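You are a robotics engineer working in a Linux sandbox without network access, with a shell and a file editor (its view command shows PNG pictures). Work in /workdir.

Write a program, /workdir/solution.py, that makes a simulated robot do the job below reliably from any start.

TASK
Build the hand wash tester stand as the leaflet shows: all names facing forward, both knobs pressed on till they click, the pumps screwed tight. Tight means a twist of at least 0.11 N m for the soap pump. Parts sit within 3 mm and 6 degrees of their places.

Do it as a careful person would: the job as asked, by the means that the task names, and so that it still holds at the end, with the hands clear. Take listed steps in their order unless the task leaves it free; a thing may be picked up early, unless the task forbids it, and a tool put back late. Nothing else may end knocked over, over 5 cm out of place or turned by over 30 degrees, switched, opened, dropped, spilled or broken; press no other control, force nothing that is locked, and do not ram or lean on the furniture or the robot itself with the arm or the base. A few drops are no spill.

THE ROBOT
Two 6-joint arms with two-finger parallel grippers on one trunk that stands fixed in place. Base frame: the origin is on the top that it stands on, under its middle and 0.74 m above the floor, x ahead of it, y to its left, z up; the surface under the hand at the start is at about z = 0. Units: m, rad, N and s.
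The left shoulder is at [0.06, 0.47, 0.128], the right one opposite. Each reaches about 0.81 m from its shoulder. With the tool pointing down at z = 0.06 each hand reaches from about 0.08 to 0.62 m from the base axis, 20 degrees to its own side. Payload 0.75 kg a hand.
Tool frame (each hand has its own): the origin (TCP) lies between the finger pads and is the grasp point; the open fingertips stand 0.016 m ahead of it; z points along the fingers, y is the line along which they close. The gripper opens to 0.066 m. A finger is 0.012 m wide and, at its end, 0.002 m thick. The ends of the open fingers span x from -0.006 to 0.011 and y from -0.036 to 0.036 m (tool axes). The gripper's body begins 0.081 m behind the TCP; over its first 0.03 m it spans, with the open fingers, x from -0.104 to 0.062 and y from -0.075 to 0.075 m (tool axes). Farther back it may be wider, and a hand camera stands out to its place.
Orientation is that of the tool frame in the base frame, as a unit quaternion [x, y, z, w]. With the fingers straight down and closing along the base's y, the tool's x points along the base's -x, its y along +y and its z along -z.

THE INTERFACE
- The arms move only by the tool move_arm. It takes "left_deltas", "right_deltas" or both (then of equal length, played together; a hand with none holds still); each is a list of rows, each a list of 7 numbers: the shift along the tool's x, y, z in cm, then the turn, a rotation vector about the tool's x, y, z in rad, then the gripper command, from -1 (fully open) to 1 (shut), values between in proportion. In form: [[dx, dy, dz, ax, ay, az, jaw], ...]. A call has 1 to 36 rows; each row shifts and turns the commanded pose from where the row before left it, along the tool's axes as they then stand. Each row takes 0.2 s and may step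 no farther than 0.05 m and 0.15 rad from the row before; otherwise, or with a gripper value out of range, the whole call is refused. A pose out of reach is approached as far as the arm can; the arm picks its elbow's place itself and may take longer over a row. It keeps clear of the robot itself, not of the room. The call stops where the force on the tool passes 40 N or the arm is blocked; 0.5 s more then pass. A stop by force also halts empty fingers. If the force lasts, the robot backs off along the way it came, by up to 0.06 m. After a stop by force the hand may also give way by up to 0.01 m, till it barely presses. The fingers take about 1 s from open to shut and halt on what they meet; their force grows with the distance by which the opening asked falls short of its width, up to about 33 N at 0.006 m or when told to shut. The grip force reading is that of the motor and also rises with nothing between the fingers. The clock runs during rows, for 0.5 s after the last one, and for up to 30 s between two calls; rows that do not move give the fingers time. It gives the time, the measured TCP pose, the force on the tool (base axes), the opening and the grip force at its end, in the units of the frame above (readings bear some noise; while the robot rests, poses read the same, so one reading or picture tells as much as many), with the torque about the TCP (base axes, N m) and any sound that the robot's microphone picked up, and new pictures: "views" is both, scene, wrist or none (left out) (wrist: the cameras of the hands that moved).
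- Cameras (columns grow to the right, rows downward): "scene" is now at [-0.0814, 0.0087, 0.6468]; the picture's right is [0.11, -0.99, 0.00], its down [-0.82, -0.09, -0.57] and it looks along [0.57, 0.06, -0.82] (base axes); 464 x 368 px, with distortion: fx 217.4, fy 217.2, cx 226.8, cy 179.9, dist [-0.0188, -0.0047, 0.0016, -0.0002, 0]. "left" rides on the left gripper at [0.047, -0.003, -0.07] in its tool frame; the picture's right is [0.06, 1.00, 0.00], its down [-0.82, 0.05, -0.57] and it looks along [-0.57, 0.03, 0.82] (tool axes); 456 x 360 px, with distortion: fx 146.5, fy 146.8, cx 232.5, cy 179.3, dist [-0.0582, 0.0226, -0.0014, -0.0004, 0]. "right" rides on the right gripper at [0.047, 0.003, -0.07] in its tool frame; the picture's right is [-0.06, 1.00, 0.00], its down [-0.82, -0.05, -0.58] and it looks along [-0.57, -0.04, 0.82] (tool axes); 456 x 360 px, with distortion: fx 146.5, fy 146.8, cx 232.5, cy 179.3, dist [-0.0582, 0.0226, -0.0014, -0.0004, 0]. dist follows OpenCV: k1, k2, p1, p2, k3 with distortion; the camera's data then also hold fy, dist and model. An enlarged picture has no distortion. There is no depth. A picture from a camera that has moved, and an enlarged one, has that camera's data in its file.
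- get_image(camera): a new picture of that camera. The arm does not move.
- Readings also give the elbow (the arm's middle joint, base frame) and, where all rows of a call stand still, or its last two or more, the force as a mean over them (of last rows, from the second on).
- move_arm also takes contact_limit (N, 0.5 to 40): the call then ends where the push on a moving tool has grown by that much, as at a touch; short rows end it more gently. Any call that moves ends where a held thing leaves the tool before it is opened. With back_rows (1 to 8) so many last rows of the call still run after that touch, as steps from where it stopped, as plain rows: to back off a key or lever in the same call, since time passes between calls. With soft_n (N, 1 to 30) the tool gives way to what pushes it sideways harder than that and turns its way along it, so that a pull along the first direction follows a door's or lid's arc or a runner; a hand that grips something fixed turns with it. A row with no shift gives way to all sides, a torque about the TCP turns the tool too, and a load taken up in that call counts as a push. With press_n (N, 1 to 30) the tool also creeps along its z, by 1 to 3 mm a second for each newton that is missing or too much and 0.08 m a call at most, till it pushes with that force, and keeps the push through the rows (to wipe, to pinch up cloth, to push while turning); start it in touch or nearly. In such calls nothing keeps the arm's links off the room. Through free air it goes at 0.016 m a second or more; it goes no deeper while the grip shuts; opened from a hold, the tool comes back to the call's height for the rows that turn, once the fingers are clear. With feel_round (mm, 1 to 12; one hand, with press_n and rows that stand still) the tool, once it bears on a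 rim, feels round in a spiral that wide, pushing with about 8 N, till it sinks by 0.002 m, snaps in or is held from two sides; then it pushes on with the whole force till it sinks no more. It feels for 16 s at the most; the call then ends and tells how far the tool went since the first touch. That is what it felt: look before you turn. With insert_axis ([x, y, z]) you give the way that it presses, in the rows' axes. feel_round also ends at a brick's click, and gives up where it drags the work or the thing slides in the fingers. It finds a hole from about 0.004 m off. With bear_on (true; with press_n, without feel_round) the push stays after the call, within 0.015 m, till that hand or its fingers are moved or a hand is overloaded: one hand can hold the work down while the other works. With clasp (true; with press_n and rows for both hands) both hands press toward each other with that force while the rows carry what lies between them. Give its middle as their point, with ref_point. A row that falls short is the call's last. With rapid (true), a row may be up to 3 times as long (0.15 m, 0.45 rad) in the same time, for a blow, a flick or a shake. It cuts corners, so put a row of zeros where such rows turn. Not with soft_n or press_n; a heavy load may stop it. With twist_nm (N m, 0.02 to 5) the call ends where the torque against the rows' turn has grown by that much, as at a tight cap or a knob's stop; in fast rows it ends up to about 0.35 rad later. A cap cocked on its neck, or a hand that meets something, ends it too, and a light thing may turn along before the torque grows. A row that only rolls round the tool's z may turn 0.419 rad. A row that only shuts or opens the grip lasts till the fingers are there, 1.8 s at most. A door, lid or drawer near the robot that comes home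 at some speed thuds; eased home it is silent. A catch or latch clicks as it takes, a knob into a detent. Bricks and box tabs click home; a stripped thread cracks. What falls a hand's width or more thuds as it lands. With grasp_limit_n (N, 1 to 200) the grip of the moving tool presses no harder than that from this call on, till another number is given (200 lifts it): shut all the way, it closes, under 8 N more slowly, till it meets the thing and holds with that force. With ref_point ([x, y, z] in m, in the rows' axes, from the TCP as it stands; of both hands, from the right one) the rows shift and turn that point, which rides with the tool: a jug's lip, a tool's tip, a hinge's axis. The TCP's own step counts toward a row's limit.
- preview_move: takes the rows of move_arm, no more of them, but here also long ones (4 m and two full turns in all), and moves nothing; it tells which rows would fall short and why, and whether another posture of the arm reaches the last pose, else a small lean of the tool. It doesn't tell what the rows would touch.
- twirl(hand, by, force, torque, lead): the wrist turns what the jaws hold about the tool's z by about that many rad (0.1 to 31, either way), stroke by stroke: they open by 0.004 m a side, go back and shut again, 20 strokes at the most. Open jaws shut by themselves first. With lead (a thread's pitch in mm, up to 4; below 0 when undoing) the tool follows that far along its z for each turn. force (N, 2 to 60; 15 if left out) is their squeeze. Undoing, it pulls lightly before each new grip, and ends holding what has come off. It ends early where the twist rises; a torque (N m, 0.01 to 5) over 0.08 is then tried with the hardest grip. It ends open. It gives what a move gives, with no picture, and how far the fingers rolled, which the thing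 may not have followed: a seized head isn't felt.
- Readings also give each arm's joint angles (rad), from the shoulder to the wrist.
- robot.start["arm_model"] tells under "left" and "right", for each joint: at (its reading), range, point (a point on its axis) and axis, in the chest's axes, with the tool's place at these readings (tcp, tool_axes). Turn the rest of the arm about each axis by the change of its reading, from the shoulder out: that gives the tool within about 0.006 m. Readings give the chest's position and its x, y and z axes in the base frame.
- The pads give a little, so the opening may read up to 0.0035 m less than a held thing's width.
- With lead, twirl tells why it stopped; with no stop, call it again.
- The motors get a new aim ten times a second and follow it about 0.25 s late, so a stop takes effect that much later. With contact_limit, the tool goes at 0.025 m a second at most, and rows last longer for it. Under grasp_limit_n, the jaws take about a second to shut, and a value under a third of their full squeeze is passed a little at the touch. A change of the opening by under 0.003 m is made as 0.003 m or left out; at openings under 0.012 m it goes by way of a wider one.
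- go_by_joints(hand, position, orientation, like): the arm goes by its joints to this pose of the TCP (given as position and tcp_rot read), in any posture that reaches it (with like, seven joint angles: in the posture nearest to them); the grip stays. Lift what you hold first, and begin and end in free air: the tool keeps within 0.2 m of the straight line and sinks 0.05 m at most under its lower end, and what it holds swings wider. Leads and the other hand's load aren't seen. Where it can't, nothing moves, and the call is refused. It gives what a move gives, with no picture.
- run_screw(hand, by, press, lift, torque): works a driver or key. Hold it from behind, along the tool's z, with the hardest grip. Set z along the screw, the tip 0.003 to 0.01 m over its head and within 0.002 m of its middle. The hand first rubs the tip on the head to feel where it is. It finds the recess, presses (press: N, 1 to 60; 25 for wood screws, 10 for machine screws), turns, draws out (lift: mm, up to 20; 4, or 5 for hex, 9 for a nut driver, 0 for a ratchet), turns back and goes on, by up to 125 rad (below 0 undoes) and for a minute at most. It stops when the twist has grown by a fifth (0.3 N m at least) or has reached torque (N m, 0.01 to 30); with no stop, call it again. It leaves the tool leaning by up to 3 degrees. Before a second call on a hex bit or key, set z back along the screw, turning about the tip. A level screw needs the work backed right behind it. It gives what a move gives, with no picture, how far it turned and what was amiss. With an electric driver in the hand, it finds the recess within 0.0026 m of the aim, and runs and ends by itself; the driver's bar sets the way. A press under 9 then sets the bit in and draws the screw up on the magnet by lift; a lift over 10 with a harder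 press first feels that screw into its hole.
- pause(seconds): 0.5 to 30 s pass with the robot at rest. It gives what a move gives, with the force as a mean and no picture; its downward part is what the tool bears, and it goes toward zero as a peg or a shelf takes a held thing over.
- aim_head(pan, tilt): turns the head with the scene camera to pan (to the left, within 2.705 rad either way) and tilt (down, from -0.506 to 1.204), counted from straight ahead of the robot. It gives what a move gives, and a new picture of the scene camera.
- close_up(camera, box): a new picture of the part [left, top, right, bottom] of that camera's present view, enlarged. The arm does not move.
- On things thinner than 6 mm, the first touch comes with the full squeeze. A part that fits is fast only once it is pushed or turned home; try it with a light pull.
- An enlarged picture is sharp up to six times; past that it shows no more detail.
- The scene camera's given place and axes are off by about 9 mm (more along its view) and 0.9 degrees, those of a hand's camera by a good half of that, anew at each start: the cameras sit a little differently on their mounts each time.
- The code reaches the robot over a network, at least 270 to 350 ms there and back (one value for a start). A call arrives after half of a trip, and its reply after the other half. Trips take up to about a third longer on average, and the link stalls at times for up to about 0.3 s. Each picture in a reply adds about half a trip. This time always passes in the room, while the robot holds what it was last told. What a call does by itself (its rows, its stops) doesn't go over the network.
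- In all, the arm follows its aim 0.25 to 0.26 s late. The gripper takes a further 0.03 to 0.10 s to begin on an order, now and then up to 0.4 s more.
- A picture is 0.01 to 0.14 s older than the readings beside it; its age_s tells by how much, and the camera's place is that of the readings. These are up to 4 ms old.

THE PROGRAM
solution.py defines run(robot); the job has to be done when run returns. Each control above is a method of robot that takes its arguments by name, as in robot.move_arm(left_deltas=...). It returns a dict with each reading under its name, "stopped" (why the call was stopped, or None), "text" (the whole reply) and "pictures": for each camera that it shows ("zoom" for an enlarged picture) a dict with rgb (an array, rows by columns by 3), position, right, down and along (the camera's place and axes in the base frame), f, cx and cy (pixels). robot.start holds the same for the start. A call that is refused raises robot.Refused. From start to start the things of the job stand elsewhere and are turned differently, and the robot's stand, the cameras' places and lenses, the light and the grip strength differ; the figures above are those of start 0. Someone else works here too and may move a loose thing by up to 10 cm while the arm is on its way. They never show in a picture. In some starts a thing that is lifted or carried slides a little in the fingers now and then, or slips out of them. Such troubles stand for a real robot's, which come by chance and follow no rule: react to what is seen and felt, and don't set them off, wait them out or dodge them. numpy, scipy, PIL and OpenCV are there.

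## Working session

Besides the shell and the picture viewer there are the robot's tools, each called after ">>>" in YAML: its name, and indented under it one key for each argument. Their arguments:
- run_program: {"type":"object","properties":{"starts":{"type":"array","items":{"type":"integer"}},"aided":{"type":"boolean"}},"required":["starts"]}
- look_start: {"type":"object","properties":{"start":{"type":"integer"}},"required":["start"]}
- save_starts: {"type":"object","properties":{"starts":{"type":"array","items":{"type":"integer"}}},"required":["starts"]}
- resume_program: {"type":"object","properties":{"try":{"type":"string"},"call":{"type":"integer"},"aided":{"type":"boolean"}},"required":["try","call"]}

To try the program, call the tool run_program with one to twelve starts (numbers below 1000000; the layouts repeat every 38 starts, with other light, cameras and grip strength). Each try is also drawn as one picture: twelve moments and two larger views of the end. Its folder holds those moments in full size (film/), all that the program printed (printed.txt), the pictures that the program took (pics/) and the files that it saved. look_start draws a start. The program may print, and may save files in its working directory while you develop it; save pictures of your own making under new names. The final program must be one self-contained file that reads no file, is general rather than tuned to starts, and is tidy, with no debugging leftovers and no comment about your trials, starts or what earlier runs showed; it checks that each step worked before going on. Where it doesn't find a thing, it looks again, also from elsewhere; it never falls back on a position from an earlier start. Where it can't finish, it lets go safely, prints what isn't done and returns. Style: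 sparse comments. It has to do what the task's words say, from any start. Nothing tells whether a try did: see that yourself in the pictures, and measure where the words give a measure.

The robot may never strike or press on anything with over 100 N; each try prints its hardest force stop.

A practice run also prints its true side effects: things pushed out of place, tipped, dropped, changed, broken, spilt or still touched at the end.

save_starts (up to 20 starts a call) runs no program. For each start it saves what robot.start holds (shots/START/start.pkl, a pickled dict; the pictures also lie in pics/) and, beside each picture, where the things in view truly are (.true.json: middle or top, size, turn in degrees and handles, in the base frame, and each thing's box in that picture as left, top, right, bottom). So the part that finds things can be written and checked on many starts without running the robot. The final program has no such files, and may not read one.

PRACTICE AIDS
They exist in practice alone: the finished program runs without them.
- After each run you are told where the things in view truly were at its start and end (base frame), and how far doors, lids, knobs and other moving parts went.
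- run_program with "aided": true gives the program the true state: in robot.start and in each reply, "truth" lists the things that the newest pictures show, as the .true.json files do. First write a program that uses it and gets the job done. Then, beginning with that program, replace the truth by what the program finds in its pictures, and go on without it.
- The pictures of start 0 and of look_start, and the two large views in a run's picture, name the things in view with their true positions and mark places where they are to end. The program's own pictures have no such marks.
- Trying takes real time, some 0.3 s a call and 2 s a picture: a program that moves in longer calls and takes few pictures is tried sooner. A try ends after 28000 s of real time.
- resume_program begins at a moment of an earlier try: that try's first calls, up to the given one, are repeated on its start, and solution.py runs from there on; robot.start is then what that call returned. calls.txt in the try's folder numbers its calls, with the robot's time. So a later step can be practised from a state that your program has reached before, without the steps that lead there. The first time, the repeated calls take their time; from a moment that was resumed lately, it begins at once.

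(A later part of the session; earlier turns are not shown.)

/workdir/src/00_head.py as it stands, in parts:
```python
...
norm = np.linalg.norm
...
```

View /workdir/view/a.png

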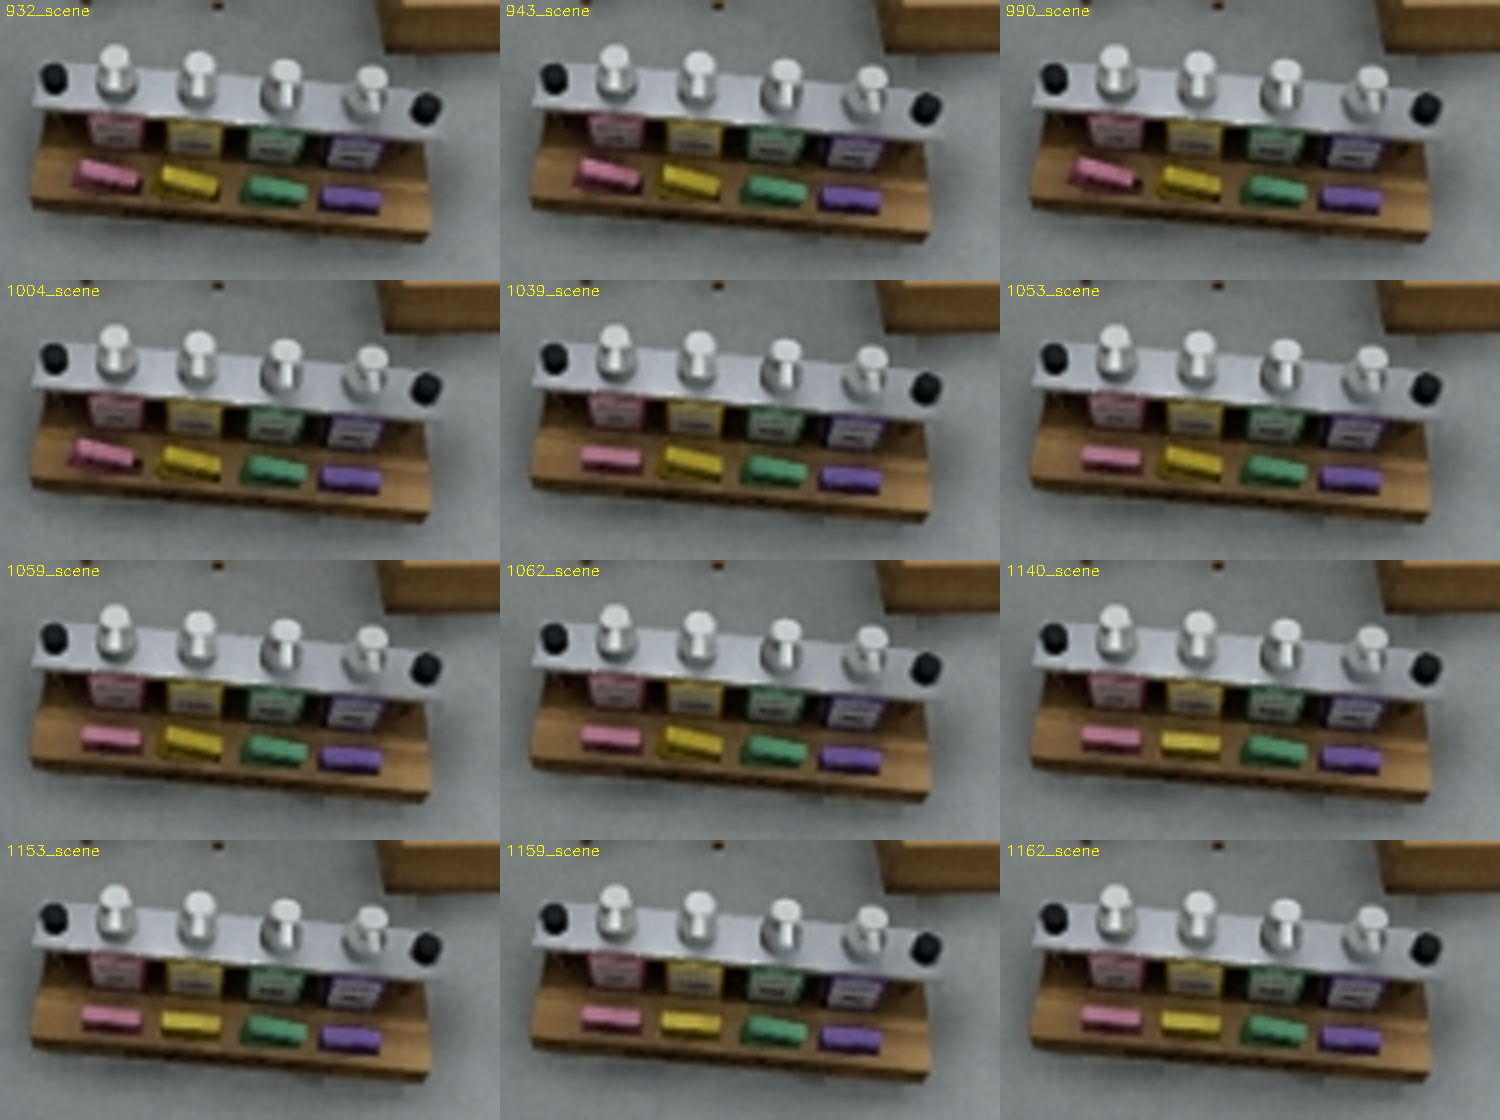

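```bash
cd /workdir && cmp solution.py bak/final_060.py
```

```text
(no output)
```

>>> run_program:
  starts: [602,603,604,605,606,607,608,609,610,611]

```text
start 602: the program ran to its end; ended at 2006 s after 716 calls; force stops 0; side effects: none; picture: runs/061_start602/film.png
truly, at the start (base frame, m): tester base middle [0.334, 0.078, 0.048], turned -90.0 degrees; pink tester bottle middle [0.087, 0.11, 0.047], turned 149.0 degrees; pink scent tile middle [0.211, 0.177, 0.015], turned -121.0 degrees; yellow tester bottle middle [0.213, 0.24, 0.047], turned 164.0 degrees; yellow scent tile middle [0.263, 0.373, 0.015], turned -154.0 degrees; green tester bottle middle [0.594, 0.371, 0.047], turned 115.0 degrees; green scent tile middle [0.288, 0.454, 0.015], turned 77.0 degrees; purple tester bottle middle [0.49, 0.394, 0.047], turned -170.0 degrees; purple scent tile middle [0.364, 0.319, 0.015], turned 81.0 degrees; locking bar middle [0.439, 0.058, 0.015], turned -89.0 degrees; soap pump middle [0.141, -0.001, 0.019], turned 77.0 degrees; soap pump middle [0.47, -0.227, 0.019], turned 109.0 degrees; soap pump middle [0.435, -0.347, 0.019], turned 176.0 degrees; soap pump middle [0.189, -0.174, 0.019], turned -137.0 degrees; locking knob middle [0.295, -0.317, 0.009], turned -96.0 degrees; locking knob middle [0.23, -0.319, 0.009], turned -171.0 degrees
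truly, at the end (base frame, m): tester base middle [0.332, 0.076, 0.048], turned -89.0 degrees; pink tester bottle middle [0.346, 0.166, 0.055], turned -90.0 degrees; pink scent tile middle [0.296, 0.165, 0.031], turned -89.0 degrees; yellow tester bottle middle [0.347, 0.106, 0.055], turned -89.0 degrees; yellow scent tile middle [0.296, 0.105, 0.031], turned -89.0 degrees; green tester bottle middle [0.348, 0.046, 0.055], turned -90.0 degrees; green scent tile middle [0.298, 0.045, 0.031], turned -89.0 degrees; purple tester bottle middle [0.349, -0.014, 0.055], turned -89.0 degrees; purple scent tile middle [0.298, -0.014, 0.031], turned -89.0 degrees; locking bar middle [0.347, 0.076, 0.082], turned 91.0 degrees; soap pump middle [0.344, -0.014, 0.077], turned -88.0 degrees; soap pump middle [0.343, 0.046, 0.077], turned -87.0 degrees; soap pump middle [0.342, 0.106, 0.077], turned -90.0 degrees; soap pump middle [0.341, 0.166, 0.077], turned -89.0 degrees; locking knob middle [0.35, -0.06, 0.095], turned 129.0 degrees; locking knob middle [0.345, 0.212, 0.095], turned -45.0 degrees
The stand is built.

start 603: the program ran to its end; ended at 2088 s after 779 calls; force stops 0; side effects: none; picture: runs/061_start603/film.png
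truly, at the start (base frame, m): tester base middle [0.303, -0.005, 0.048], turned -90.0 degrees; pink tester bottle middle [0.122, 0.332, 0.047], turned 128.0 degrees; pink scent tile middle [0.157, 0.273, 0.015], turned -9.0 degrees; yellow tester bottle middle [0.265, 0.411, 0.047], turned 8.0 degrees; yellow scent tile middle [0.133, 0.079, 0.015], turned -83.0 degrees; green tester bottle middle [0.407, 0.298, 0.047], turned -1.0 degrees; green scent tile middle [0.327, 0.246, 0.015], turned -106.0 degrees; purple tester bottle middle [0.175, -0.069, 0.047], turned 68.0 degrees; purple scent tile middle [0.221, 0.161, 0.015], turned 84.0 degrees; locking bar middle [0.459, -0.03, 0.015], turned -92.0 degrees; soap pump middle [0.273, -0.373, 0.019], turned 134.0 degrees; soap pump middle [0.417, -0.388, 0.019], turned 74.0 degrees; soap pump middle [0.231, -0.219, 0.019], turned -136.0 degrees; soap pump middle [0.473, -0.199, 0.017], turned -20.0 degrees; locking knob middle [0.112, -0.269, 0.009], turned -66.0 degrees; locking knob middle [0.393, -0.114, 0.009], turned -52.0 degrees
truly, at the end (base frame, m): tester base middle [0.303, -0.004, 0.048], turned -90.0 degrees; pink tester bottle middle [0.318, 0.087, 0.055], turned -91.0 degrees; pink scent tile middle [0.267, 0.086, 0.031], turned -90.0 degrees; yellow tester bottle middle [0.319, 0.026, 0.055], turned -90.0 degrees; yellow scent tile middle [0.268, 0.026, 0.031], turned -89.0 degrees; green tester bottle middle [0.319, -0.033, 0.055], turned -90.0 degrees; green scent tile middle [0.268, -0.033, 0.031], turned -90.0 degrees; purple tester bottle middle [0.319, -0.094, 0.055], turned -91.0 degrees; purple scent tile middle [0.268, -0.094, 0.031], turned -90.0 degrees; locking bar middle [0.319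, -0.003, 0.082], turned -90.0 degrees; soap pump middle [0.314, -0.094, 0.077], turned -90.0 degrees; soap pump middle [0.313, -0.033, 0.077], turned -89.0 degrees; soap pump middle [0.313, 0.026, 0.077], turned -89.0 degrees; soap pump middle [0.313, 0.087, 0.077], turned -91.0 degrees; locking knob middle [0.318, 0.133, 0.095], turned 126.0 degrees; locking knob middle [0.319, -0.139, 0.095], turned -98.0 degrees
pink bottle: the pink bottle has slid in the fingers
bar: the bar has slid in the fingers
knob: the knob isn't where it was
pump: no hand can move the pump
The stand is built.

start 604: the program ran to its end; ended at 1864 s after 701 calls; force stops 0; side effects: none; picture: runs/061_start604/film.png
truly, at the start (base frame, m): tester base middle [0.318, 0.04, 0.048], turned -86.0 degrees; pink tester bottle middle [0.589, 0.314, 0.047], turned -124.0 degrees; pink scent tile middle [0.19, -0.008, 0.015], turned -106.0 degrees; yellow tester bottle middle [0.261, 0.278, 0.047], turned -126.0 degrees; yellow scent tile middle [0.136, 0.304, 0.015], turned -144.0 degrees; green tester bottle middle [0.441, 0.31, 0.047], turned -131.0 degrees; green scent tile middle [0.364, 0.338, 0.015], turned 178.0 degrees; purple tester bottle middle [0.18, 0.073, 0.047], turned 27.0 degrees; purple scent tile middle [0.327, 0.396, 0.015], turned -59.0 degrees; locking bar middle [0.449, 0.033, 0.015], turned -85.0 degrees; soap pump middle [0.515, -0.386, 0.019], turned -151.0 degrees; soap pump middle [0.238, -0.271, 0.019], turned -155.0 degrees; soap pump middle [0.484, -0.281, 0.019], turned 121.0 degrees; soap pump middle [0.231, -0.215, 0.019], turned -131.0 degrees; locking knob middle [0.278, -0.172, 0.009], turned 21.0 degrees; locking knob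 middle [0.203, -0.118, 0.009], turned -94.0 degrees
truly, at the end (base frame, m): tester base middle [0.317, 0.041, 0.048], turned -86.0 degrees; pink tester bottle middle [0.326, 0.132, 0.055], turned -87.0 degrees; pink scent tile middle [0.276, 0.128, 0.031], turned -85.0 degrees; yellow tester bottle middle [0.331, 0.072, 0.055], turned -87.0 degrees; yellow scent tile middle [0.28, 0.068, 0.031], turned -86.0 degrees; green tester bottle middle [0.335, 0.012, 0.055], turned -87.0 degrees; green scent tile middle [0.284, 0.008, 0.031], turned -86.0 degrees; purple tester bottle middle [0.339, -0.048, 0.055], turned -86.0 degrees; purple scent tile middle [0.288, -0.052, 0.031], turned -87.0 degrees; locking bar middle [0.333, 0.042, 0.082], turned -86.0 degrees; soap pump middle [0.333, -0.049, 0.077], turned -85.0 degrees; soap pump middle [0.325, 0.071, 0.077], turned -87.0 degrees; soap pump middle [0.329, 0.012, 0.077], turned -87.0 degrees; soap pump middle [0.321, 0.131, 0.077], turned -83.0 degrees; locking knob middle [0.342, -0.094, 0.095], turned 10.0 degrees; locking knob middle [0.323, 0.177, 0.095], turned 108.0 degrees
knob: the knob isn't where it was
The stand is built.

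start 605: the program ran to its end; ended at 1841 s after 685 calls; force stops 0; side effects: none; picture: runs/061_start605/film.png
truly, at the start (base frame, m): tester base middle [0.307, 0.004, 0.048], turned -90.0 degrees; pink tester bottle middle [0.288, 0.223, 0.047], turned 145.0 degrees; pink scent tile middle [0.17, 0.044, 0.015], turned 143.0 degrees; yellow tester bottle middle [0.465, 0.265, 0.047], turned -19.0 degrees; yellow scent tile middle [0.111, 0.074, 0.015], turned 22.0 degrees; green tester bottle middle [0.276, 0.299, 0.047], turned 76.0 degrees; green scent tile middle [0.207, -0.028, 0.015], turned -151.0 degrees; purple tester bottle middle [0.119, 0.296, 0.047], turned -18.0 degrees; purple scent tile middle [0.203, 0.1, 0.015], turned -40.0 degrees; locking bar middle [0.433, 0.053, 0.015], turned -85.0 degrees; soap pump middle [0.231, -0.385, 0.019], turned 13.0 degrees; soap pump middle [0.49, -0.322, 0.019], turned 115.0 degrees; soap pump middle [0.161, -0.153, 0.019], turned 47.0 degrees; soap pump middle [0.245, -0.237, 0.019], turned -131.0 degrees; locking knob middle [0.403, -0.133, 0.009], turned 132.0 degrees; locking knob middle [0.154, -0.266, 0.009], turned 172.0 degrees
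truly, at the end (base frame, m): tester base middle [0.304, 0.001, 0.048], turned -91.0 degrees; pink tester bottle middle [0.322, 0.09, 0.055], turned -91.0 degrees; pink scent tile middle [0.271, 0.091, 0.031], turned -92.0 degrees; yellow tester bottle middle [0.32, 0.031, 0.055], turned -92.0 degrees; yellow scent tile middle [0.27, 0.031, 0.031], turned -91.0 degrees; green tester bottle middle [0.319, -0.029, 0.055], turned -92.0 degrees; green scent tile middle [0.269, -0.028, 0.031], turned -91.0 degrees; purple tester bottle middle [0.318, -0.089, 0.055], turned -92.0 degrees; purple scent tile middle [0.267, -0.089, 0.031], turned -91.0 degrees; locking bar middle [0.32, 0.001, 0.082], turned 89.0 degrees; soap pump middle [0.313, -0.089, 0.077], turned -91.0 degrees; soap pump middle [0.315, 0.031, 0.077], turned -92.0 degrees; soap pump middle [0.314, -0.029, 0.077], turned -90.0 degrees; soap pump middle [0.316, 0.09, 0.077], turned -90.0 degrees; locking knob middle [0.317, -0.135, 0.095], turned -153.0 degrees; locking knob middle [0.323, 0.136, 0.095], turned -25.0 degrees
The stand is built.

start 606: the program ran to its end; ended at 1929 s after 703 calls; force stops 0; side effects: none; picture: runs/061_start606/film.png
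truly, at the start (base frame, m): tester base middle [0.303, -0.005, 0.048], turned -90.0 degrees; pink tester bottle middle [0.418, 0.334, 0.047], turned 46.0 degrees; pink scent tile middle [0.214, -0.044, 0.015], turned -28.0 degrees; yellow tester bottle middle [0.329, 0.285, 0.047], turned 70.0 degrees; yellow scent tile middle [0.2, 0.035, 0.015], turned -74.0 degrees; green tester bottle middle [0.312, 0.194, 0.047], turned -93.0 degrees; green scent tile middle [0.554, 0.312, 0.015], turned -108.0 degrees; purple tester bottle middle [0.162, 0.304, 0.047], turned 107.0 degrees; purple scent tile middle [0.131, 0.147, 0.015], turned -78.0 degrees; locking bar middle [0.417, 0.027, 0.015], turned -83.0 degrees; soap pump middle [0.311, -0.38, 0.019], turned -159.0 degrees; soap pump middle [0.49, -0.373, 0.019], turned -147.0 degrees; soap pump middle [0.535, -0.295, 0.019], turned -142.0 degrees; soap pump middle [0.202, -0.342, 0.019], turned 123.0 degrees; locking knob middle [0.158, -0.162, 0.009], turned 76.0 degrees; locking knob middle [0.194, -0.09, 0.009], turned 109.0 degrees
truly, at the end (base frame, m): tester base middle [0.301, -0.005, 0.048], turned -91.0 degrees; pink tester bottle middle [0.318, 0.084, 0.055], turned -91.0 degrees; pink scent tile middle [0.268, 0.085, 0.031], turned -91.0 degrees; yellow tester bottle middle [0.317, 0.025, 0.055], turned -91.0 degrees; yellow scent tile middle [0.266, 0.025, 0.031], turned -91.0 degrees; green tester bottle middle [0.316, -0.035, 0.055], turned -92.0 degrees; green scent tile middle [0.265, -0.034, 0.031], turned -92.0 degrees; purple tester bottle middle [0.315, -0.096, 0.055], turned -91.0 degrees; purple scent tile middle [0.265, -0.095, 0.031], turned -91.0 degrees; locking bar middle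 [0.316, -0.006, 0.082], turned -91.0 degrees; soap pump middle [0.312, 0.025, 0.077], turned -92.0 degrees; soap pump middle [0.311, -0.035, 0.077], turned -90.0 degrees; soap pump middle [0.31, -0.096, 0.077], turned -92.0 degrees; soap pump middle [0.313, 0.084, 0.077], turned -90.0 degrees; locking knob middle [0.315, -0.141, 0.095], turned 30.0 degrees; locking knob middle [0.319, 0.131, 0.095], turned 50.0 degrees
The stand is built.

start 607: the program ran to its end; ended at 2235 s after 807 calls; force stops 0; side effects: none; picture: runs/061_start607/film.png
truly, at the start (base frame, m): tester base middle [0.304, 0.028, 0.048], turned -92.0 degrees; pink tester bottle middle [0.117, 0.185, 0.047], turned 130.0 degrees; pink scent tile middle [0.414, 0.187, 0.015], turned 53.0 degrees; yellow tester bottle middle [0.168, 0.046, 0.047], turned 173.0 degrees; yellow scent tile middle [0.472, 0.286, 0.015], turned -81.0 degrees; green tester bottle middle [0.279, 0.44, 0.047], turned 42.0 degrees; green scent tile middle [0.382, 0.286, 0.015], turned -79.0 degrees; purple tester bottle middle [0.276, 0.274, 0.047], turned -68.0 degrees; purple scent tile middle [0.231, 0.371, 0.015], turned -147.0 degrees; locking bar middle [0.438, -0.002, 0.015], turned -97.0 degrees; soap pump middle [0.254, -0.229, 0.013], turned -16.0 degrees; soap pump middle [0.553, -0.279, 0.019], turned 119.0 degrees; soap pump middle [0.153, -0.079, 0.019], turned 7.0 degrees; soap pump middle [0.14, -0.324, 0.019], turned -123.0 degrees; locking knob middle [0.094, -0.162, 0.009], turned 54.0 degrees; locking knob middle [0.347, -0.428, 0.009], turned -108.0 degrees
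truly, at the end (base frame, m): tester base middle [0.301, 0.025, 0.048], turned -93.0 degrees; pink tester bottle middle [0.322, 0.115, 0.055], turned -94.0 degrees; pink scent tile middle [0.271, 0.117, 0.031], turned -93.0 degrees; yellow tester bottle middle [0.318, 0.055, 0.055], turned -93.0 degrees; yellow scent tile middle [0.268, 0.057, 0.031], turned -93.0 degrees; green tester bottle middle [0.316, -0.005, 0.055], turned -93.0 degrees; green scent tile middle [0.265, -0.003, 0.031], turned -93.0 degrees; purple tester bottle middle [0.313, -0.066, 0.055], turned -93.0 degrees; purple scent tile middle [0.262, -0.063, 0.031], turned -93.0 degrees; locking bar middle [0.317, 0.025, 0.082], turned -93.0 degrees; soap pump middle [0.31, -0.005, 0.077], turned -90.0 degrees; soap pump middle [0.307, -0.065, 0.077], turned -92.0 degrees; soap pump middle [0.313, 0.055, 0.077], turned -92.0 degrees; soap pump middle [0.316, 0.115, 0.077], turned -91.0 degrees; locking knob middle [0.324, 0.161, 0.095], turned -114.0 degrees; locking knob middle [0.311, -0.111, 0.095], turned -110.0 degrees
The stand is built.

start 608: the program ran to its end; ended at 2222 s after 784 calls; force stops 0; side effects: none; picture: runs/061_start608/film.png
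truly, at the start (base frame, m): tester base middle [0.21, 0.047, 0.048], turned -39.0 degrees; pink tester bottle middle [0.321, 0.244, 0.047], turned 25.0 degrees; pink scent tile middle [0.396, 0.367, 0.015], turned -166.0 degrees; yellow tester bottle middle [0.581, 0.317, 0.047], turned -138.0 degrees; yellow scent tile middle [0.234, 0.342, 0.015], turned 30.0 degrees; green tester bottle middle [0.452, 0.2, 0.047], turned 164.0 degrees; green scent tile middle [0.134, 0.22, 0.015], turned 32.0 degrees; purple tester bottle middle [0.142, 0.334, 0.047], turned -85.0 degrees; purple scent tile middle [0.434, 0.42, 0.015], turned -169.0 degrees; locking bar middle [0.439, -0.004, 0.015], turned -89.0 degrees; soap pump middle [0.575, -0.312, 0.019], turned -131.0 degrees; soap pump middle [0.305, -0.21, 0.019], turned 129.0 degrees; soap pump middle [0.196, -0.242, 0.019], turned 21.0 degrees; soap pump middle [0.349, -0.301, 0.062], turned -19.0 degrees; locking knob middle [0.415, -0.392, 0.009], turned 114.0 degrees; locking knob middle [0.298, -0.379, 0.009], turned -149.0 degrees
truly, at the end (base frame, m): tester base middle [0.208, 0.046, 0.048], turned -40.0 degrees; pink tester bottle middle [0.149, 0.116, 0.055], turned -40.0 degrees; pink scent tile middle [0.116, 0.078, 0.031], turned -40.0 degrees; yellow tester bottle middle [0.195, 0.078, 0.055], turned -40.0 degrees; yellow scent tile middle [0.162, 0.038, 0.031], turned -41.0 degrees; green tester bottle middle [0.241, 0.039, 0.055], turned -41.0 degrees; green scent tile middle [0.208, 0.0, 0.031], turned -40.0 degrees; purple tester bottle middle [0.286, 0.0, 0.055], turned -40.0 degrees; purple scent tile middle [0.254, -0.039, 0.031], turned -40.0 degrees; locking bar middle [0.218, 0.058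, 0.082], turned -40.0 degrees; soap pump middle [0.283, -0.005, 0.077], turned -37.0 degrees; soap pump middle [0.237, 0.035, 0.077], turned -39.0 degrees; soap pump middle [0.191, 0.073, 0.077], turned -40.0 degrees; soap pump middle [0.146, 0.111, 0.077], turned -38.0 degrees; locking knob middle [0.114, 0.146, 0.095], turned 28.0 degrees; locking knob middle [0.322, -0.03, 0.095], turned -117.0 degrees
pump: no hand can move the pump
pump: no hand can move the pump
pump: no hand can move the pump
pump: no hand can move the pump
The stand is built.

start 609: the program ran to its end; ended at 1925 s after 715 calls; force stops 0; side effects: none; picture: runs/061_start609/film.png
truly, at the start (base frame, m): tester base middle [0.317, 0.016, 0.048], turned -87.0 degrees; pink tester bottle middle [0.467, 0.414, 0.047], turned -84.0 degrees; pink scent tile middle [0.052, 0.13, 0.015], turned 67.0 degrees; yellow tester bottle middle [0.203, 0.33, 0.047], turned -114.0 degrees; yellow scent tile middle [0.224, 0.246, 0.015], turned 79.0 degrees; green tester bottle middle [0.545, 0.321, 0.047], turned -157.0 degrees; green scent tile middle [0.087, 0.064, 0.015], turned -34.0 degrees; purple tester bottle middle [0.289, 0.235, 0.047], turned 165.0 degrees; purple scent tile middle [0.271, 0.401, 0.015], turned 68.0 degrees; locking bar middle [0.424, 0.015, 0.015], turned -88.0 degrees; soap pump middle [0.118, -0.04, 0.019], turned 124.0 degrees; soap pump middle [0.214, -0.311, 0.019], turned 134.0 degrees; soap pump middle [0.305, -0.273, 0.019], turned -57.0 degrees; soap pump middle [0.501, -0.339, 0.019], turned -29.0 degrees; locking knob middle [0.3, -0.371, 0.009], turned -61.0 degrees; locking knob middle [0.218, 0.012, 0.009], turned 152.0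 degrees
truly, at the end (base frame, m): tester base middle [0.314, 0.017, 0.048], turned -87.0 degrees; pink tester bottle middle [0.326, 0.108, 0.055], turned -87.0 degrees; pink scent tile middle [0.275, 0.105, 0.031], turned -88.0 degrees; yellow tester bottle middle [0.329, 0.048, 0.055], turned -88.0 degrees; yellow scent tile middle [0.278, 0.045, 0.031], turned -87.0 degrees; green tester bottle middle [0.332, -0.012, 0.055], turned -88.0 degrees; green scent tile middle [0.28, -0.015, 0.031], turned -87.0 degrees; purple tester bottle middle [0.335, -0.072, 0.055], turned -88.0 degrees; purple scent tile middle [0.284, -0.075, 0.031], turned -87.0 degrees; locking bar middle [0.33, 0.017, 0.082], turned -87.0 degrees; soap pump middle [0.329, -0.072, 0.077], turned -90.0 degrees; soap pump middle [0.324, 0.047, 0.077], turned -88.0 degrees; soap pump middle [0.326, -0.013, 0.077], turned -86.0 degrees; soap pump middle [0.321, 0.107, 0.077], turned -88.0 degrees; locking knob middle [0.337, -0.118, 0.095], turned 175.0 degrees; locking knob middle [0.324, 0.153, 0.095], turned 35.0 degrees
pump: stopped in row 6 (right hand): the held thing left the tool; the commanded pose is now the measured one
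The stand is built.

start 610: the program ran to its end; ended at 2090 s after 752 calls; force stops 0; side effects: none; picture: runs/061_start610/film.png
truly, at the start (base frame, m): tester base middle [0.303, -0.005, 0.048], turned -90.0 degrees; pink tester bottle middle [0.142, 0.061, 0.047], turned 80.0 degrees; pink scent tile middle [0.183, -0.005, 0.015], turned -11.0 degrees; yellow tester bottle middle [0.354, 0.257, 0.047], turned 158.0 degrees; yellow scent tile middle [0.398, 0.363, 0.015], turned 171.0 degrees; green tester bottle middle [0.629, 0.278, 0.047], turned 131.0 degrees; green scent tile middle [0.407, -0.084, 0.015], turned -90.0 degrees; purple tester bottle middle [0.201, 0.188, 0.047], turned -43.0 degrees; purple scent tile middle [0.42, 0.221, 0.015], turned 105.0 degrees; locking bar middle [0.464, 0.009, 0.015], turned -88.0 degrees; soap pump middle [0.453, -0.197, 0.019], turned 3.0 degrees; soap pump middle [0.132, -0.102, 0.019], turned 82.0 degrees; soap pump middle [0.273, -0.25, 0.019], turned -116.0 degrees; soap pump middle [0.133, -0.283, 0.019], turned 96.0 degrees; locking knob middle [0.22, -0.168, 0.009], turned 105.0 degrees; locking knob middle [0.339, -0.368, 0.009], turned -95.0 degrees
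truly, at the end (base frame, m): tester base middle [0.298, -0.003, 0.048], turned -90.0 degrees; pink tester bottle middle [0.314, 0.087, 0.055], turned -91.0 degrees; pink scent tile middle [0.264, 0.086, 0.031], turned -90.0 degrees; yellow tester bottle middle [0.314, 0.027, 0.055], turned -91.0 degrees; yellow scent tile middle [0.263, 0.026, 0.031], turned -90.0 degrees; green tester bottle middle [0.315, -0.033, 0.055], turned -91.0 degrees; green scent tile middle [0.263, -0.033, 0.031], turned -90.0 degrees; purple tester bottle middle [0.315, -0.094, 0.055], turned -90.0 degrees; purple scent tile middle [0.263, -0.094, 0.031], turned -90.0 degrees; locking bar middle [0.313, -0.003, 0.082], turned -90.0 degrees; soap pump middle [0.309, -0.093, 0.077], turned -93.0 degrees; soap pump middle [0.309, -0.033, 0.077], turned -92.0 degrees; soap pump middle [0.309, 0.087, 0.077], turned -92.0 degrees; soap pump middle [0.309, 0.027, 0.077], turned -88.0 degrees; locking knob middle [0.314, 0.133, 0.095], turned -151.0 degrees; locking knob middle [0.314, -0.139, 0.095], turned -11.0 degrees
purple bottle: stopped in row 9 (left hand): the held thing left the tool; the commanded pose is now the measured one
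green bottle: the green bottle has slid in the fingers
The stand is built.

start 611: the program ran to its end; ended at 2885 s after 1026 calls; force stops 0; side effects: none; picture: runs/061_start611/film.png
truly, at the start (base frame, m): tester base middle [0.325, 0.008, 0.048], turned -95.0 degrees; pink tester bottle middle [0.15, 0.099, 0.047], turned -78.0 degrees; pink scent tile middle [0.469, 0.319, 0.015], turned 16.0 degrees; yellow tester bottle middle [0.427, 0.207, 0.047], turned 176.0 degrees; yellow scent tile middle [0.552, 0.339, 0.015], turned 78.0 degrees; green tester bottle middle [0.125, 0.201, 0.047], turned 75.0 degrees; green scent tile middle [0.312, 0.195, 0.015], turned 179.0 degrees; purple tester bottle middle [0.25, 0.411, 0.047], turned 8.0 degrees; purple scent tile middle [0.334, 0.395, 0.015], turned -50.0 degrees; locking bar middle [0.457, -0.012, 0.015], turned -83.0 degrees; soap pump middle [0.258, -0.365, 0.019], turned 52.0 degrees; soap pump middle [0.193, -0.302, 0.019], turned -83.0 degrees; soap pump middle [0.195, -0.024, 0.019], turned 142.0 degrees; soap pump middle [0.455, -0.365, 0.019], turned 13.0 degrees; locking knob middle [0.275, -0.178, 0.009], turned -59.0 degrees; locking knob middle [0.221, -0.171, 0.009], turned 21.0 degrees
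truly, at the end (base frame, m): tester base middle [0.316, 0.004, 0.048], turned -97.0 degrees; pink tester bottle middle [0.344, 0.091, 0.055], turned -97.0 degrees; pink scent tile middle [0.294, 0.097, 0.031], turned -97.0 degrees; yellow tester bottle middle [0.337, 0.032, 0.055], turned -97.0 degrees; yellow scent tile middle [0.285, 0.039, 0.031], turned -97.0 degrees; green tester bottle middle [0.328, -0.028, 0.055], turned -98.0 degrees; green scent tile middle [0.278, -0.022, 0.031], turned -98.0 degrees; purple tester bottle middle [0.321, -0.087, 0.055], turned -98.0 degrees; purple scent tile middle [0.27, -0.08, 0.031], turned -97.0 degrees; locking bar middle [0.333, 0.002, 0.082], turned -97.0 degrees; soap pump middle [0.331, 0.032, 0.077], turned -98.0 degrees; soap pump middle [0.323, -0.027, 0.077], turned -98.0 degrees; soap pump middle [0.315, -0.087, 0.077], turned -94.0 degrees; soap pump middle [0.338, 0.092, 0.077], turned -94.0 degrees; locking knob middle [0.315, -0.133, 0.095], turned -108.0 degrees; locking knob middle [0.35, 0.137, 0.095], turned 55.0 degrees
pump: stopped in row 6 (right hand): the force on the tool changed by as much as was asked; the commanded pose now lies on the row's line, as far along as the tool got
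base: the pink tile sits badly
pink tile: no hand can move the pink tile
pink tile: no hand can move the pink tile
pink tile: no hand can move the pink tile
pink tile: no hand can move the pink tile
pink tile: no hand can move the pink tile
base: the yellow tile sits badly
yellow tile: no hand can move the yellow tile
yellow tile: no hand can move the yellow tile
yellow tile: no hand can move the yellow tile
yellow tile: the yellow tile needs another grasp
yellow tile: no hand can move the yellow tile
The stand is built.
```

```bash
cd /workdir; cmp solution.py bak/final_060.py && cmp solution.py runs/061_start611/solution.py && echo same; cat tools/ends.py; python tools/ends.py 061
```

```text
same
# ends.py RUN : the last whole-stand close-up of each try
import sys,glob,cv2,numpy as np,os
ims=[]
for d in sorted(glob.glob('/workdir/runs/%03d_*'%int(sys.argv[1]))):
    fs=sorted(glob.glob(d+'/pics/*.png'),key=lambda f:int(os.path.basename(f).split('_')[0]))
    ims.append(cv2.putText(cv2.resize(cv2.imread(fs[-5]),(456,360)),d.split('_')[-1],(3,14),0,.5,(0,255,255),1))
ims+=[ims[0]*0]*(-len(ims)%4)
cv2.imwrite('/workdir/view/a.png',np.vstack([np.hstack(ims[i:i+4]) for i in range(0,len(ims),4)]))
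```

View /workdir/view/a.png

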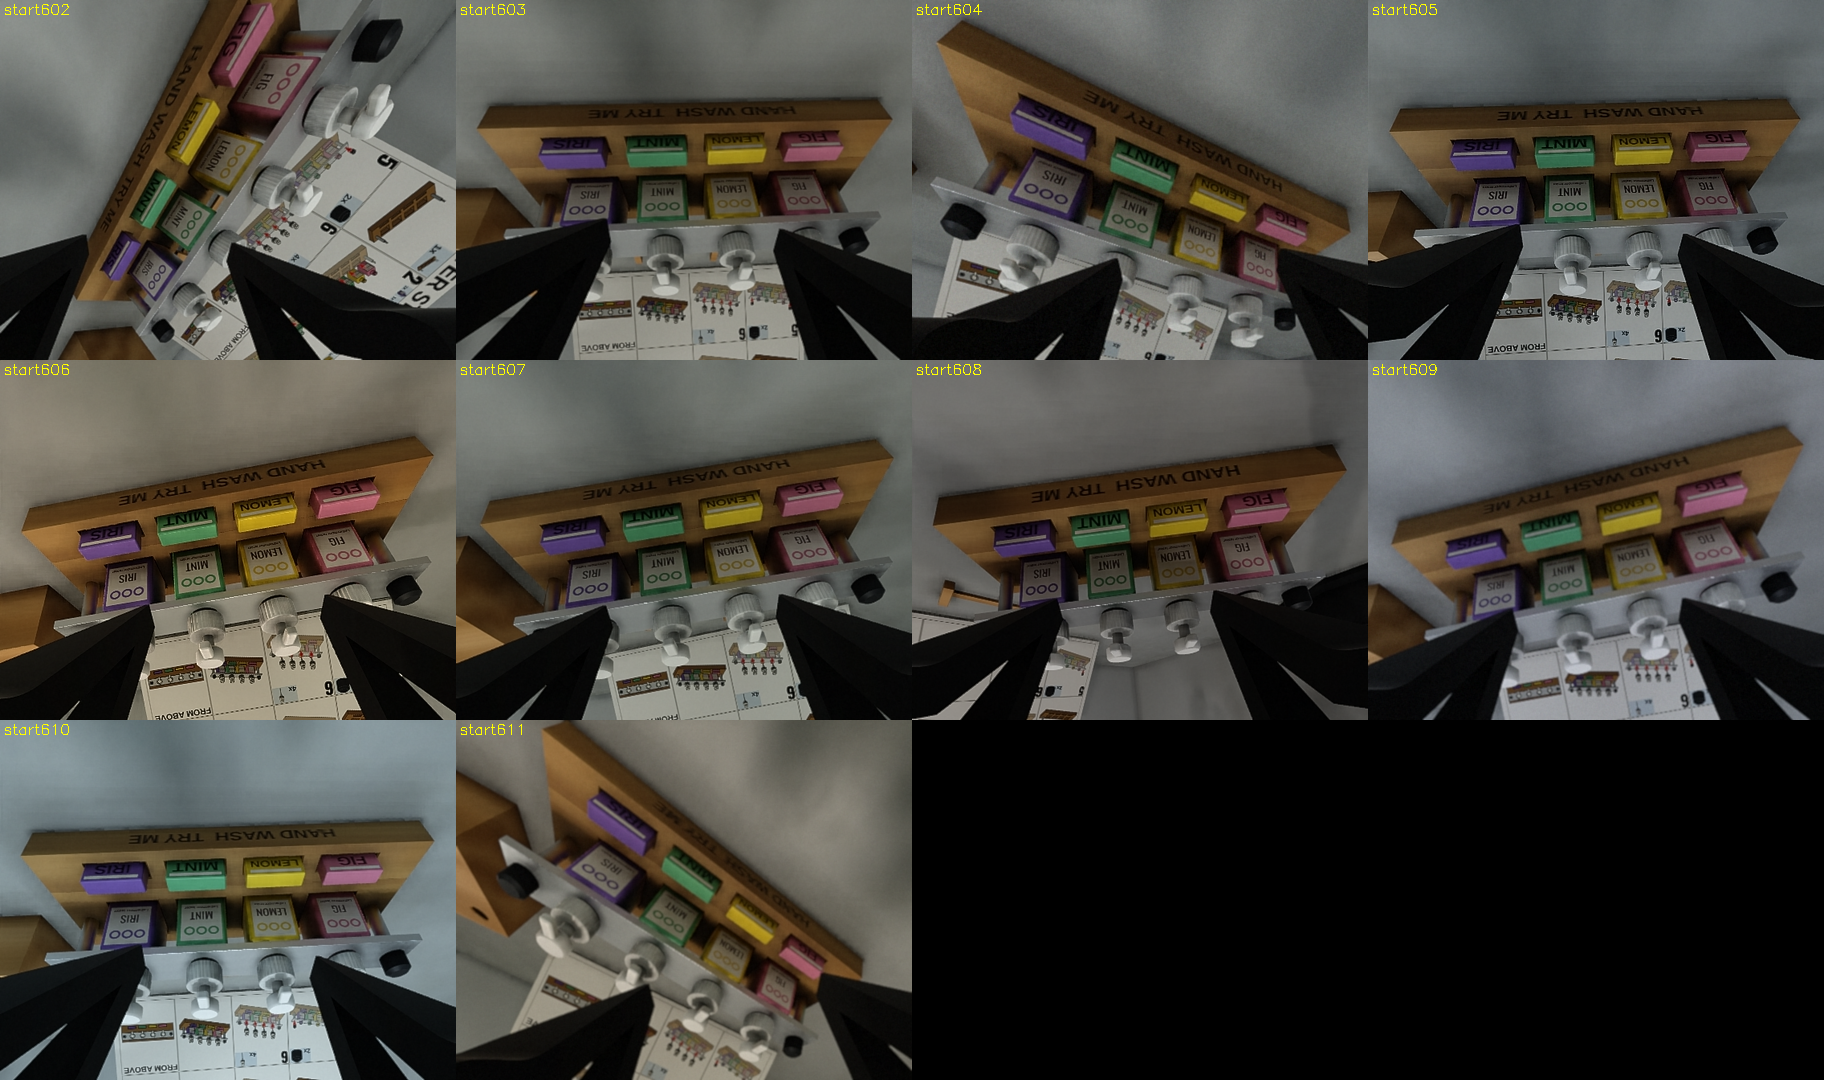

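```bash
cd /workdir && cat > /tmp/meas.py <<'E'
import numpy as np
# base x y yaw | 4x(bottle, tile) | bar | 4 pumps | 2 knobs  (mm, deg), as reported after runs 060 and 061
R={600:"320 -23 -87|331 68 -87,280 65 -87,334 8 -87,283 5 -87,337 -52 -88,287 -55 -87,340 -112 -87,290 -114 -87|336 -23 -87|335 -113 -84,325 67 -85,329 7 -85,332 -52 -92|328 114 0,343 -158 0",
601:"219 -61 -96|245 27 -96,194 32 -97,239 -33 -97,188 -27 -96,232 -93 -97,181 -87 -96,226 -152 -96,175 -147 -96|236 -62 -96|220 -152 -95,227 -92 -94,233 -32 -95,239 27 -91|221 -198 0,250 73 0",
602:"332 76 -89|346 166 -90,296 165 -89,347 106 -89,296 105 -89,348 46 -90,298 45 -89,349 -14 -89,298 -14 -89|347 76 91|344 -14 -88,343 46 -87,342 106 -90,341 166 -89|350 -60 0,345 212 0",
603:"303 -4 -90|318 87 -91,267 86 -90,319 26 -90,268 26 -89,319 -33 -90,268 -33 -90,319 -94 -91,268 -94 -90|319 -3 -90|314 -94 -90,313 -33 -89,313 26 -89,313 87 -91|318 133 0,319 -139 0",
604:"317 41 -86|326 132 -87,276 128 -85,331 72 -87,280 68 -86,335 12 -87,284 8 -86,339 -48 -86,288 -52 -87|333 42 -86|333 -49 -85,325 71 -87,329 12 -87,321 131 -83|342 -94 0,323 177 0",
605:"304 1 -91|322 90 -91,271 91 -92,320 31 -92,270 31 -91,319 -29 -92,269 -28 -91,318 -89 -92,267 -89 -91|320 1 89|313 -89 -91,315 31 -92,314 -29 -90,316 90 -90|317 -135 0,323 136 0",
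606:"301 -5 -91|318 84 -91,268 85 -91,317 25 -91,266 25 -91,316 -35 -92,265 -34 -92,315 -96 -91,265 -95 -91|316 -6 -91|312 25 -92,311 -35 -90,310 -96 -92,313 84 -90|315 -141 0,319 131 0",
607:"301 25 -93|322 115 -94,271 117 -93,318 55 -93,268 57 -93,316 -5 -93,265 -3 -93,313 -66 -93,262 -63 -93|317 25 -93|310 -5 -90,307 -65 -92,313 55 -92,316 115 -91|324 161 0,311 -111 0",
608:"208 46 -40|149 116 -40,116 78 -40,195 78 -40,162 38 -41,241 39 -41,208 0 -40,286 0 -40,254 -39 -40|218 58 -40|283 -5 -37,237 35 -39,191 73 -40,146 111 -38|114 146 0,322 -30 0",
609:"314 17 -87|326 108 -87,275 105 -88,329 48 -88,278 45 -87,332 -12 -88,280 -15 -87,335 -72 -88,284 -75 -87|330 17 -87|329 -72 -90,324 47 -88,326 -13 -86,321 107 -88|337 -118 0,324 153 0",
610:"298 -3 -90|314 87 -91,264 86 -90,314 27 -91,263 26 -90,315 -33 -91,263 -33 -90,315 -94 -90,263 -94 -90|313 -3 -90|309 -93 -93,309 -33 -92,309 87 -92,309 27 -88|314 133 0,314 -139 0",
611:"316 4 -97|344 91 -97,294 97 -97,337 32 -97,285 39 -97,328 -28 -98,278 -22 -98,321 -87 -98,270 -80 -97|333 2 -97|331 32 -98,323 -27 -98,315 -87 -94,338 92 -94|315 -133 0,350 137 0"}
for s,t in R.items():
    g=[np.array([[float(v) for v in p.split()] for p in part.split(',')]) for part in t.split('|')]
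    b=g[0][0]; a=np.radians(b[2]); M=np.array([[np.cos(a),np.sin(a)],[-np.sin(a),np.cos(a)]])
    loc=lambda p:(p[:,:2]-b[:2])@M.T
    xs=[-90,-30,30,90]; srt=lambda p:p[np.argsort(p[:,0])]
    e=[loc(g[1][0::2])-[(x,16) for x in xs],loc(g[1][1::2])-[(x,-35) for x in xs],loc(g[2])-[(0,16)],srt(loc(g[3]))-[(x,10.5) for x in xs],srt(loc(g[4]))-[(-136,16),(136,16)]]
    print(s,'max off mm',[round(float(np.linalg.norm(v,axis=1).max()),1) for v in e],'deg: names',np.abs(g[1][:,2]-b[2]).max(),'nozzles',np.abs(g[3][:,2]-b[2]).max())
E
python /tmp/meas.py; grep -n 'ROW_Y\b.*=\|POCKET_X.*=' src/10_shapes.py | head -3
python - <<'E'
import cv2,numpy as np,glob,os
d='/workdir/runs/061_start611/pics/'
fs=sorted(glob.glob(d+'*_scene.png'),key=lambda f:int(os.path.basename(f).split('_')[0]))
fs=[f for f in fs if 380<int(os.path.basename(f).split('_')[0])<860]
print([os.path.basename(f)[:-10] for f in fs])
ims=[]
for f in fs[-24:]:
    im=cv2.resize(cv2.imread(f)[140:210,165:290],(400,224),interpolation=cv2.INTER_CUBIC); cv2.putText(im,os.path.basename(f),(5,15),0,0.5,(0,255,255)); ims.append(im)
ims+=[ims[0]*0]*(-len(ims)%4)
cv2.imwrite('/workdir/view/a.png',np.vstack([np.hstack(ims[i:i+4]) for i in range(0,len(ims),4)]))
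E
```

```text
600 max off mm [0.7, 0.7, 0.8, 0.9, 0.9] deg: names 1.0 nozzles 5.0
601 max off mm [1.0, 0.8, 1.3, 0.7, 1.0] deg: names 1.0 nozzles 5.0
602 max off mm [0.6, 0.8, 1.0, 0.2, 0.7] deg: names 1.0 nozzles 2.0
603 max off mm [1.4, 1.0, 1.0, 1.1, 1.4] deg: names 1.0 nozzles 1.0
604 max off mm [0.7, 0.9, 0.1, 1.2, 0.9] deg: names 1.0 nozzles 3.0
605 max off mm [0.8, 0.8, 0.3, 0.8, 0.9] deg: names 1.0 nozzles 1.0
606 max off mm [0.9, 0.8, 1.2, 0.8, 0.5] deg: names 1.0 nozzles 1.0
607 max off mm [1.0, 0.7, 0.8, 0.7, 1.3] deg: names 1.0 nozzles 3.0
608 max off mm [1.3, 1.1, 0.4, 1.4, 1.0] deg: names 1.0 nozzles 3.0
609 max off mm [0.8, 0.7, 0.8, 1.3, 1.3] deg: names 1.0 nozzles 3.0
610 max off mm [1.4, 1.4, 1.0, 0.5, 0.0] deg: names 1.0 nozzles 3.0
611 max off mm [1.5, 1.9, 1.1, 1.0, 1.5] deg: names 1.0 nozzles 3.0
130:POCKET_X = (-90, -30, 30, 90)
132:ROW_Y, SLOT_Y = 15.8, -35.1
143:        shape.drum(6, BASE_TOP, BAR_Z, at=(x, ROW_Y), rims=(), sides=False)
['391', '455', '476', '506', '607', '669', '686', '706', '768', '787', '849', '856', '859']
```

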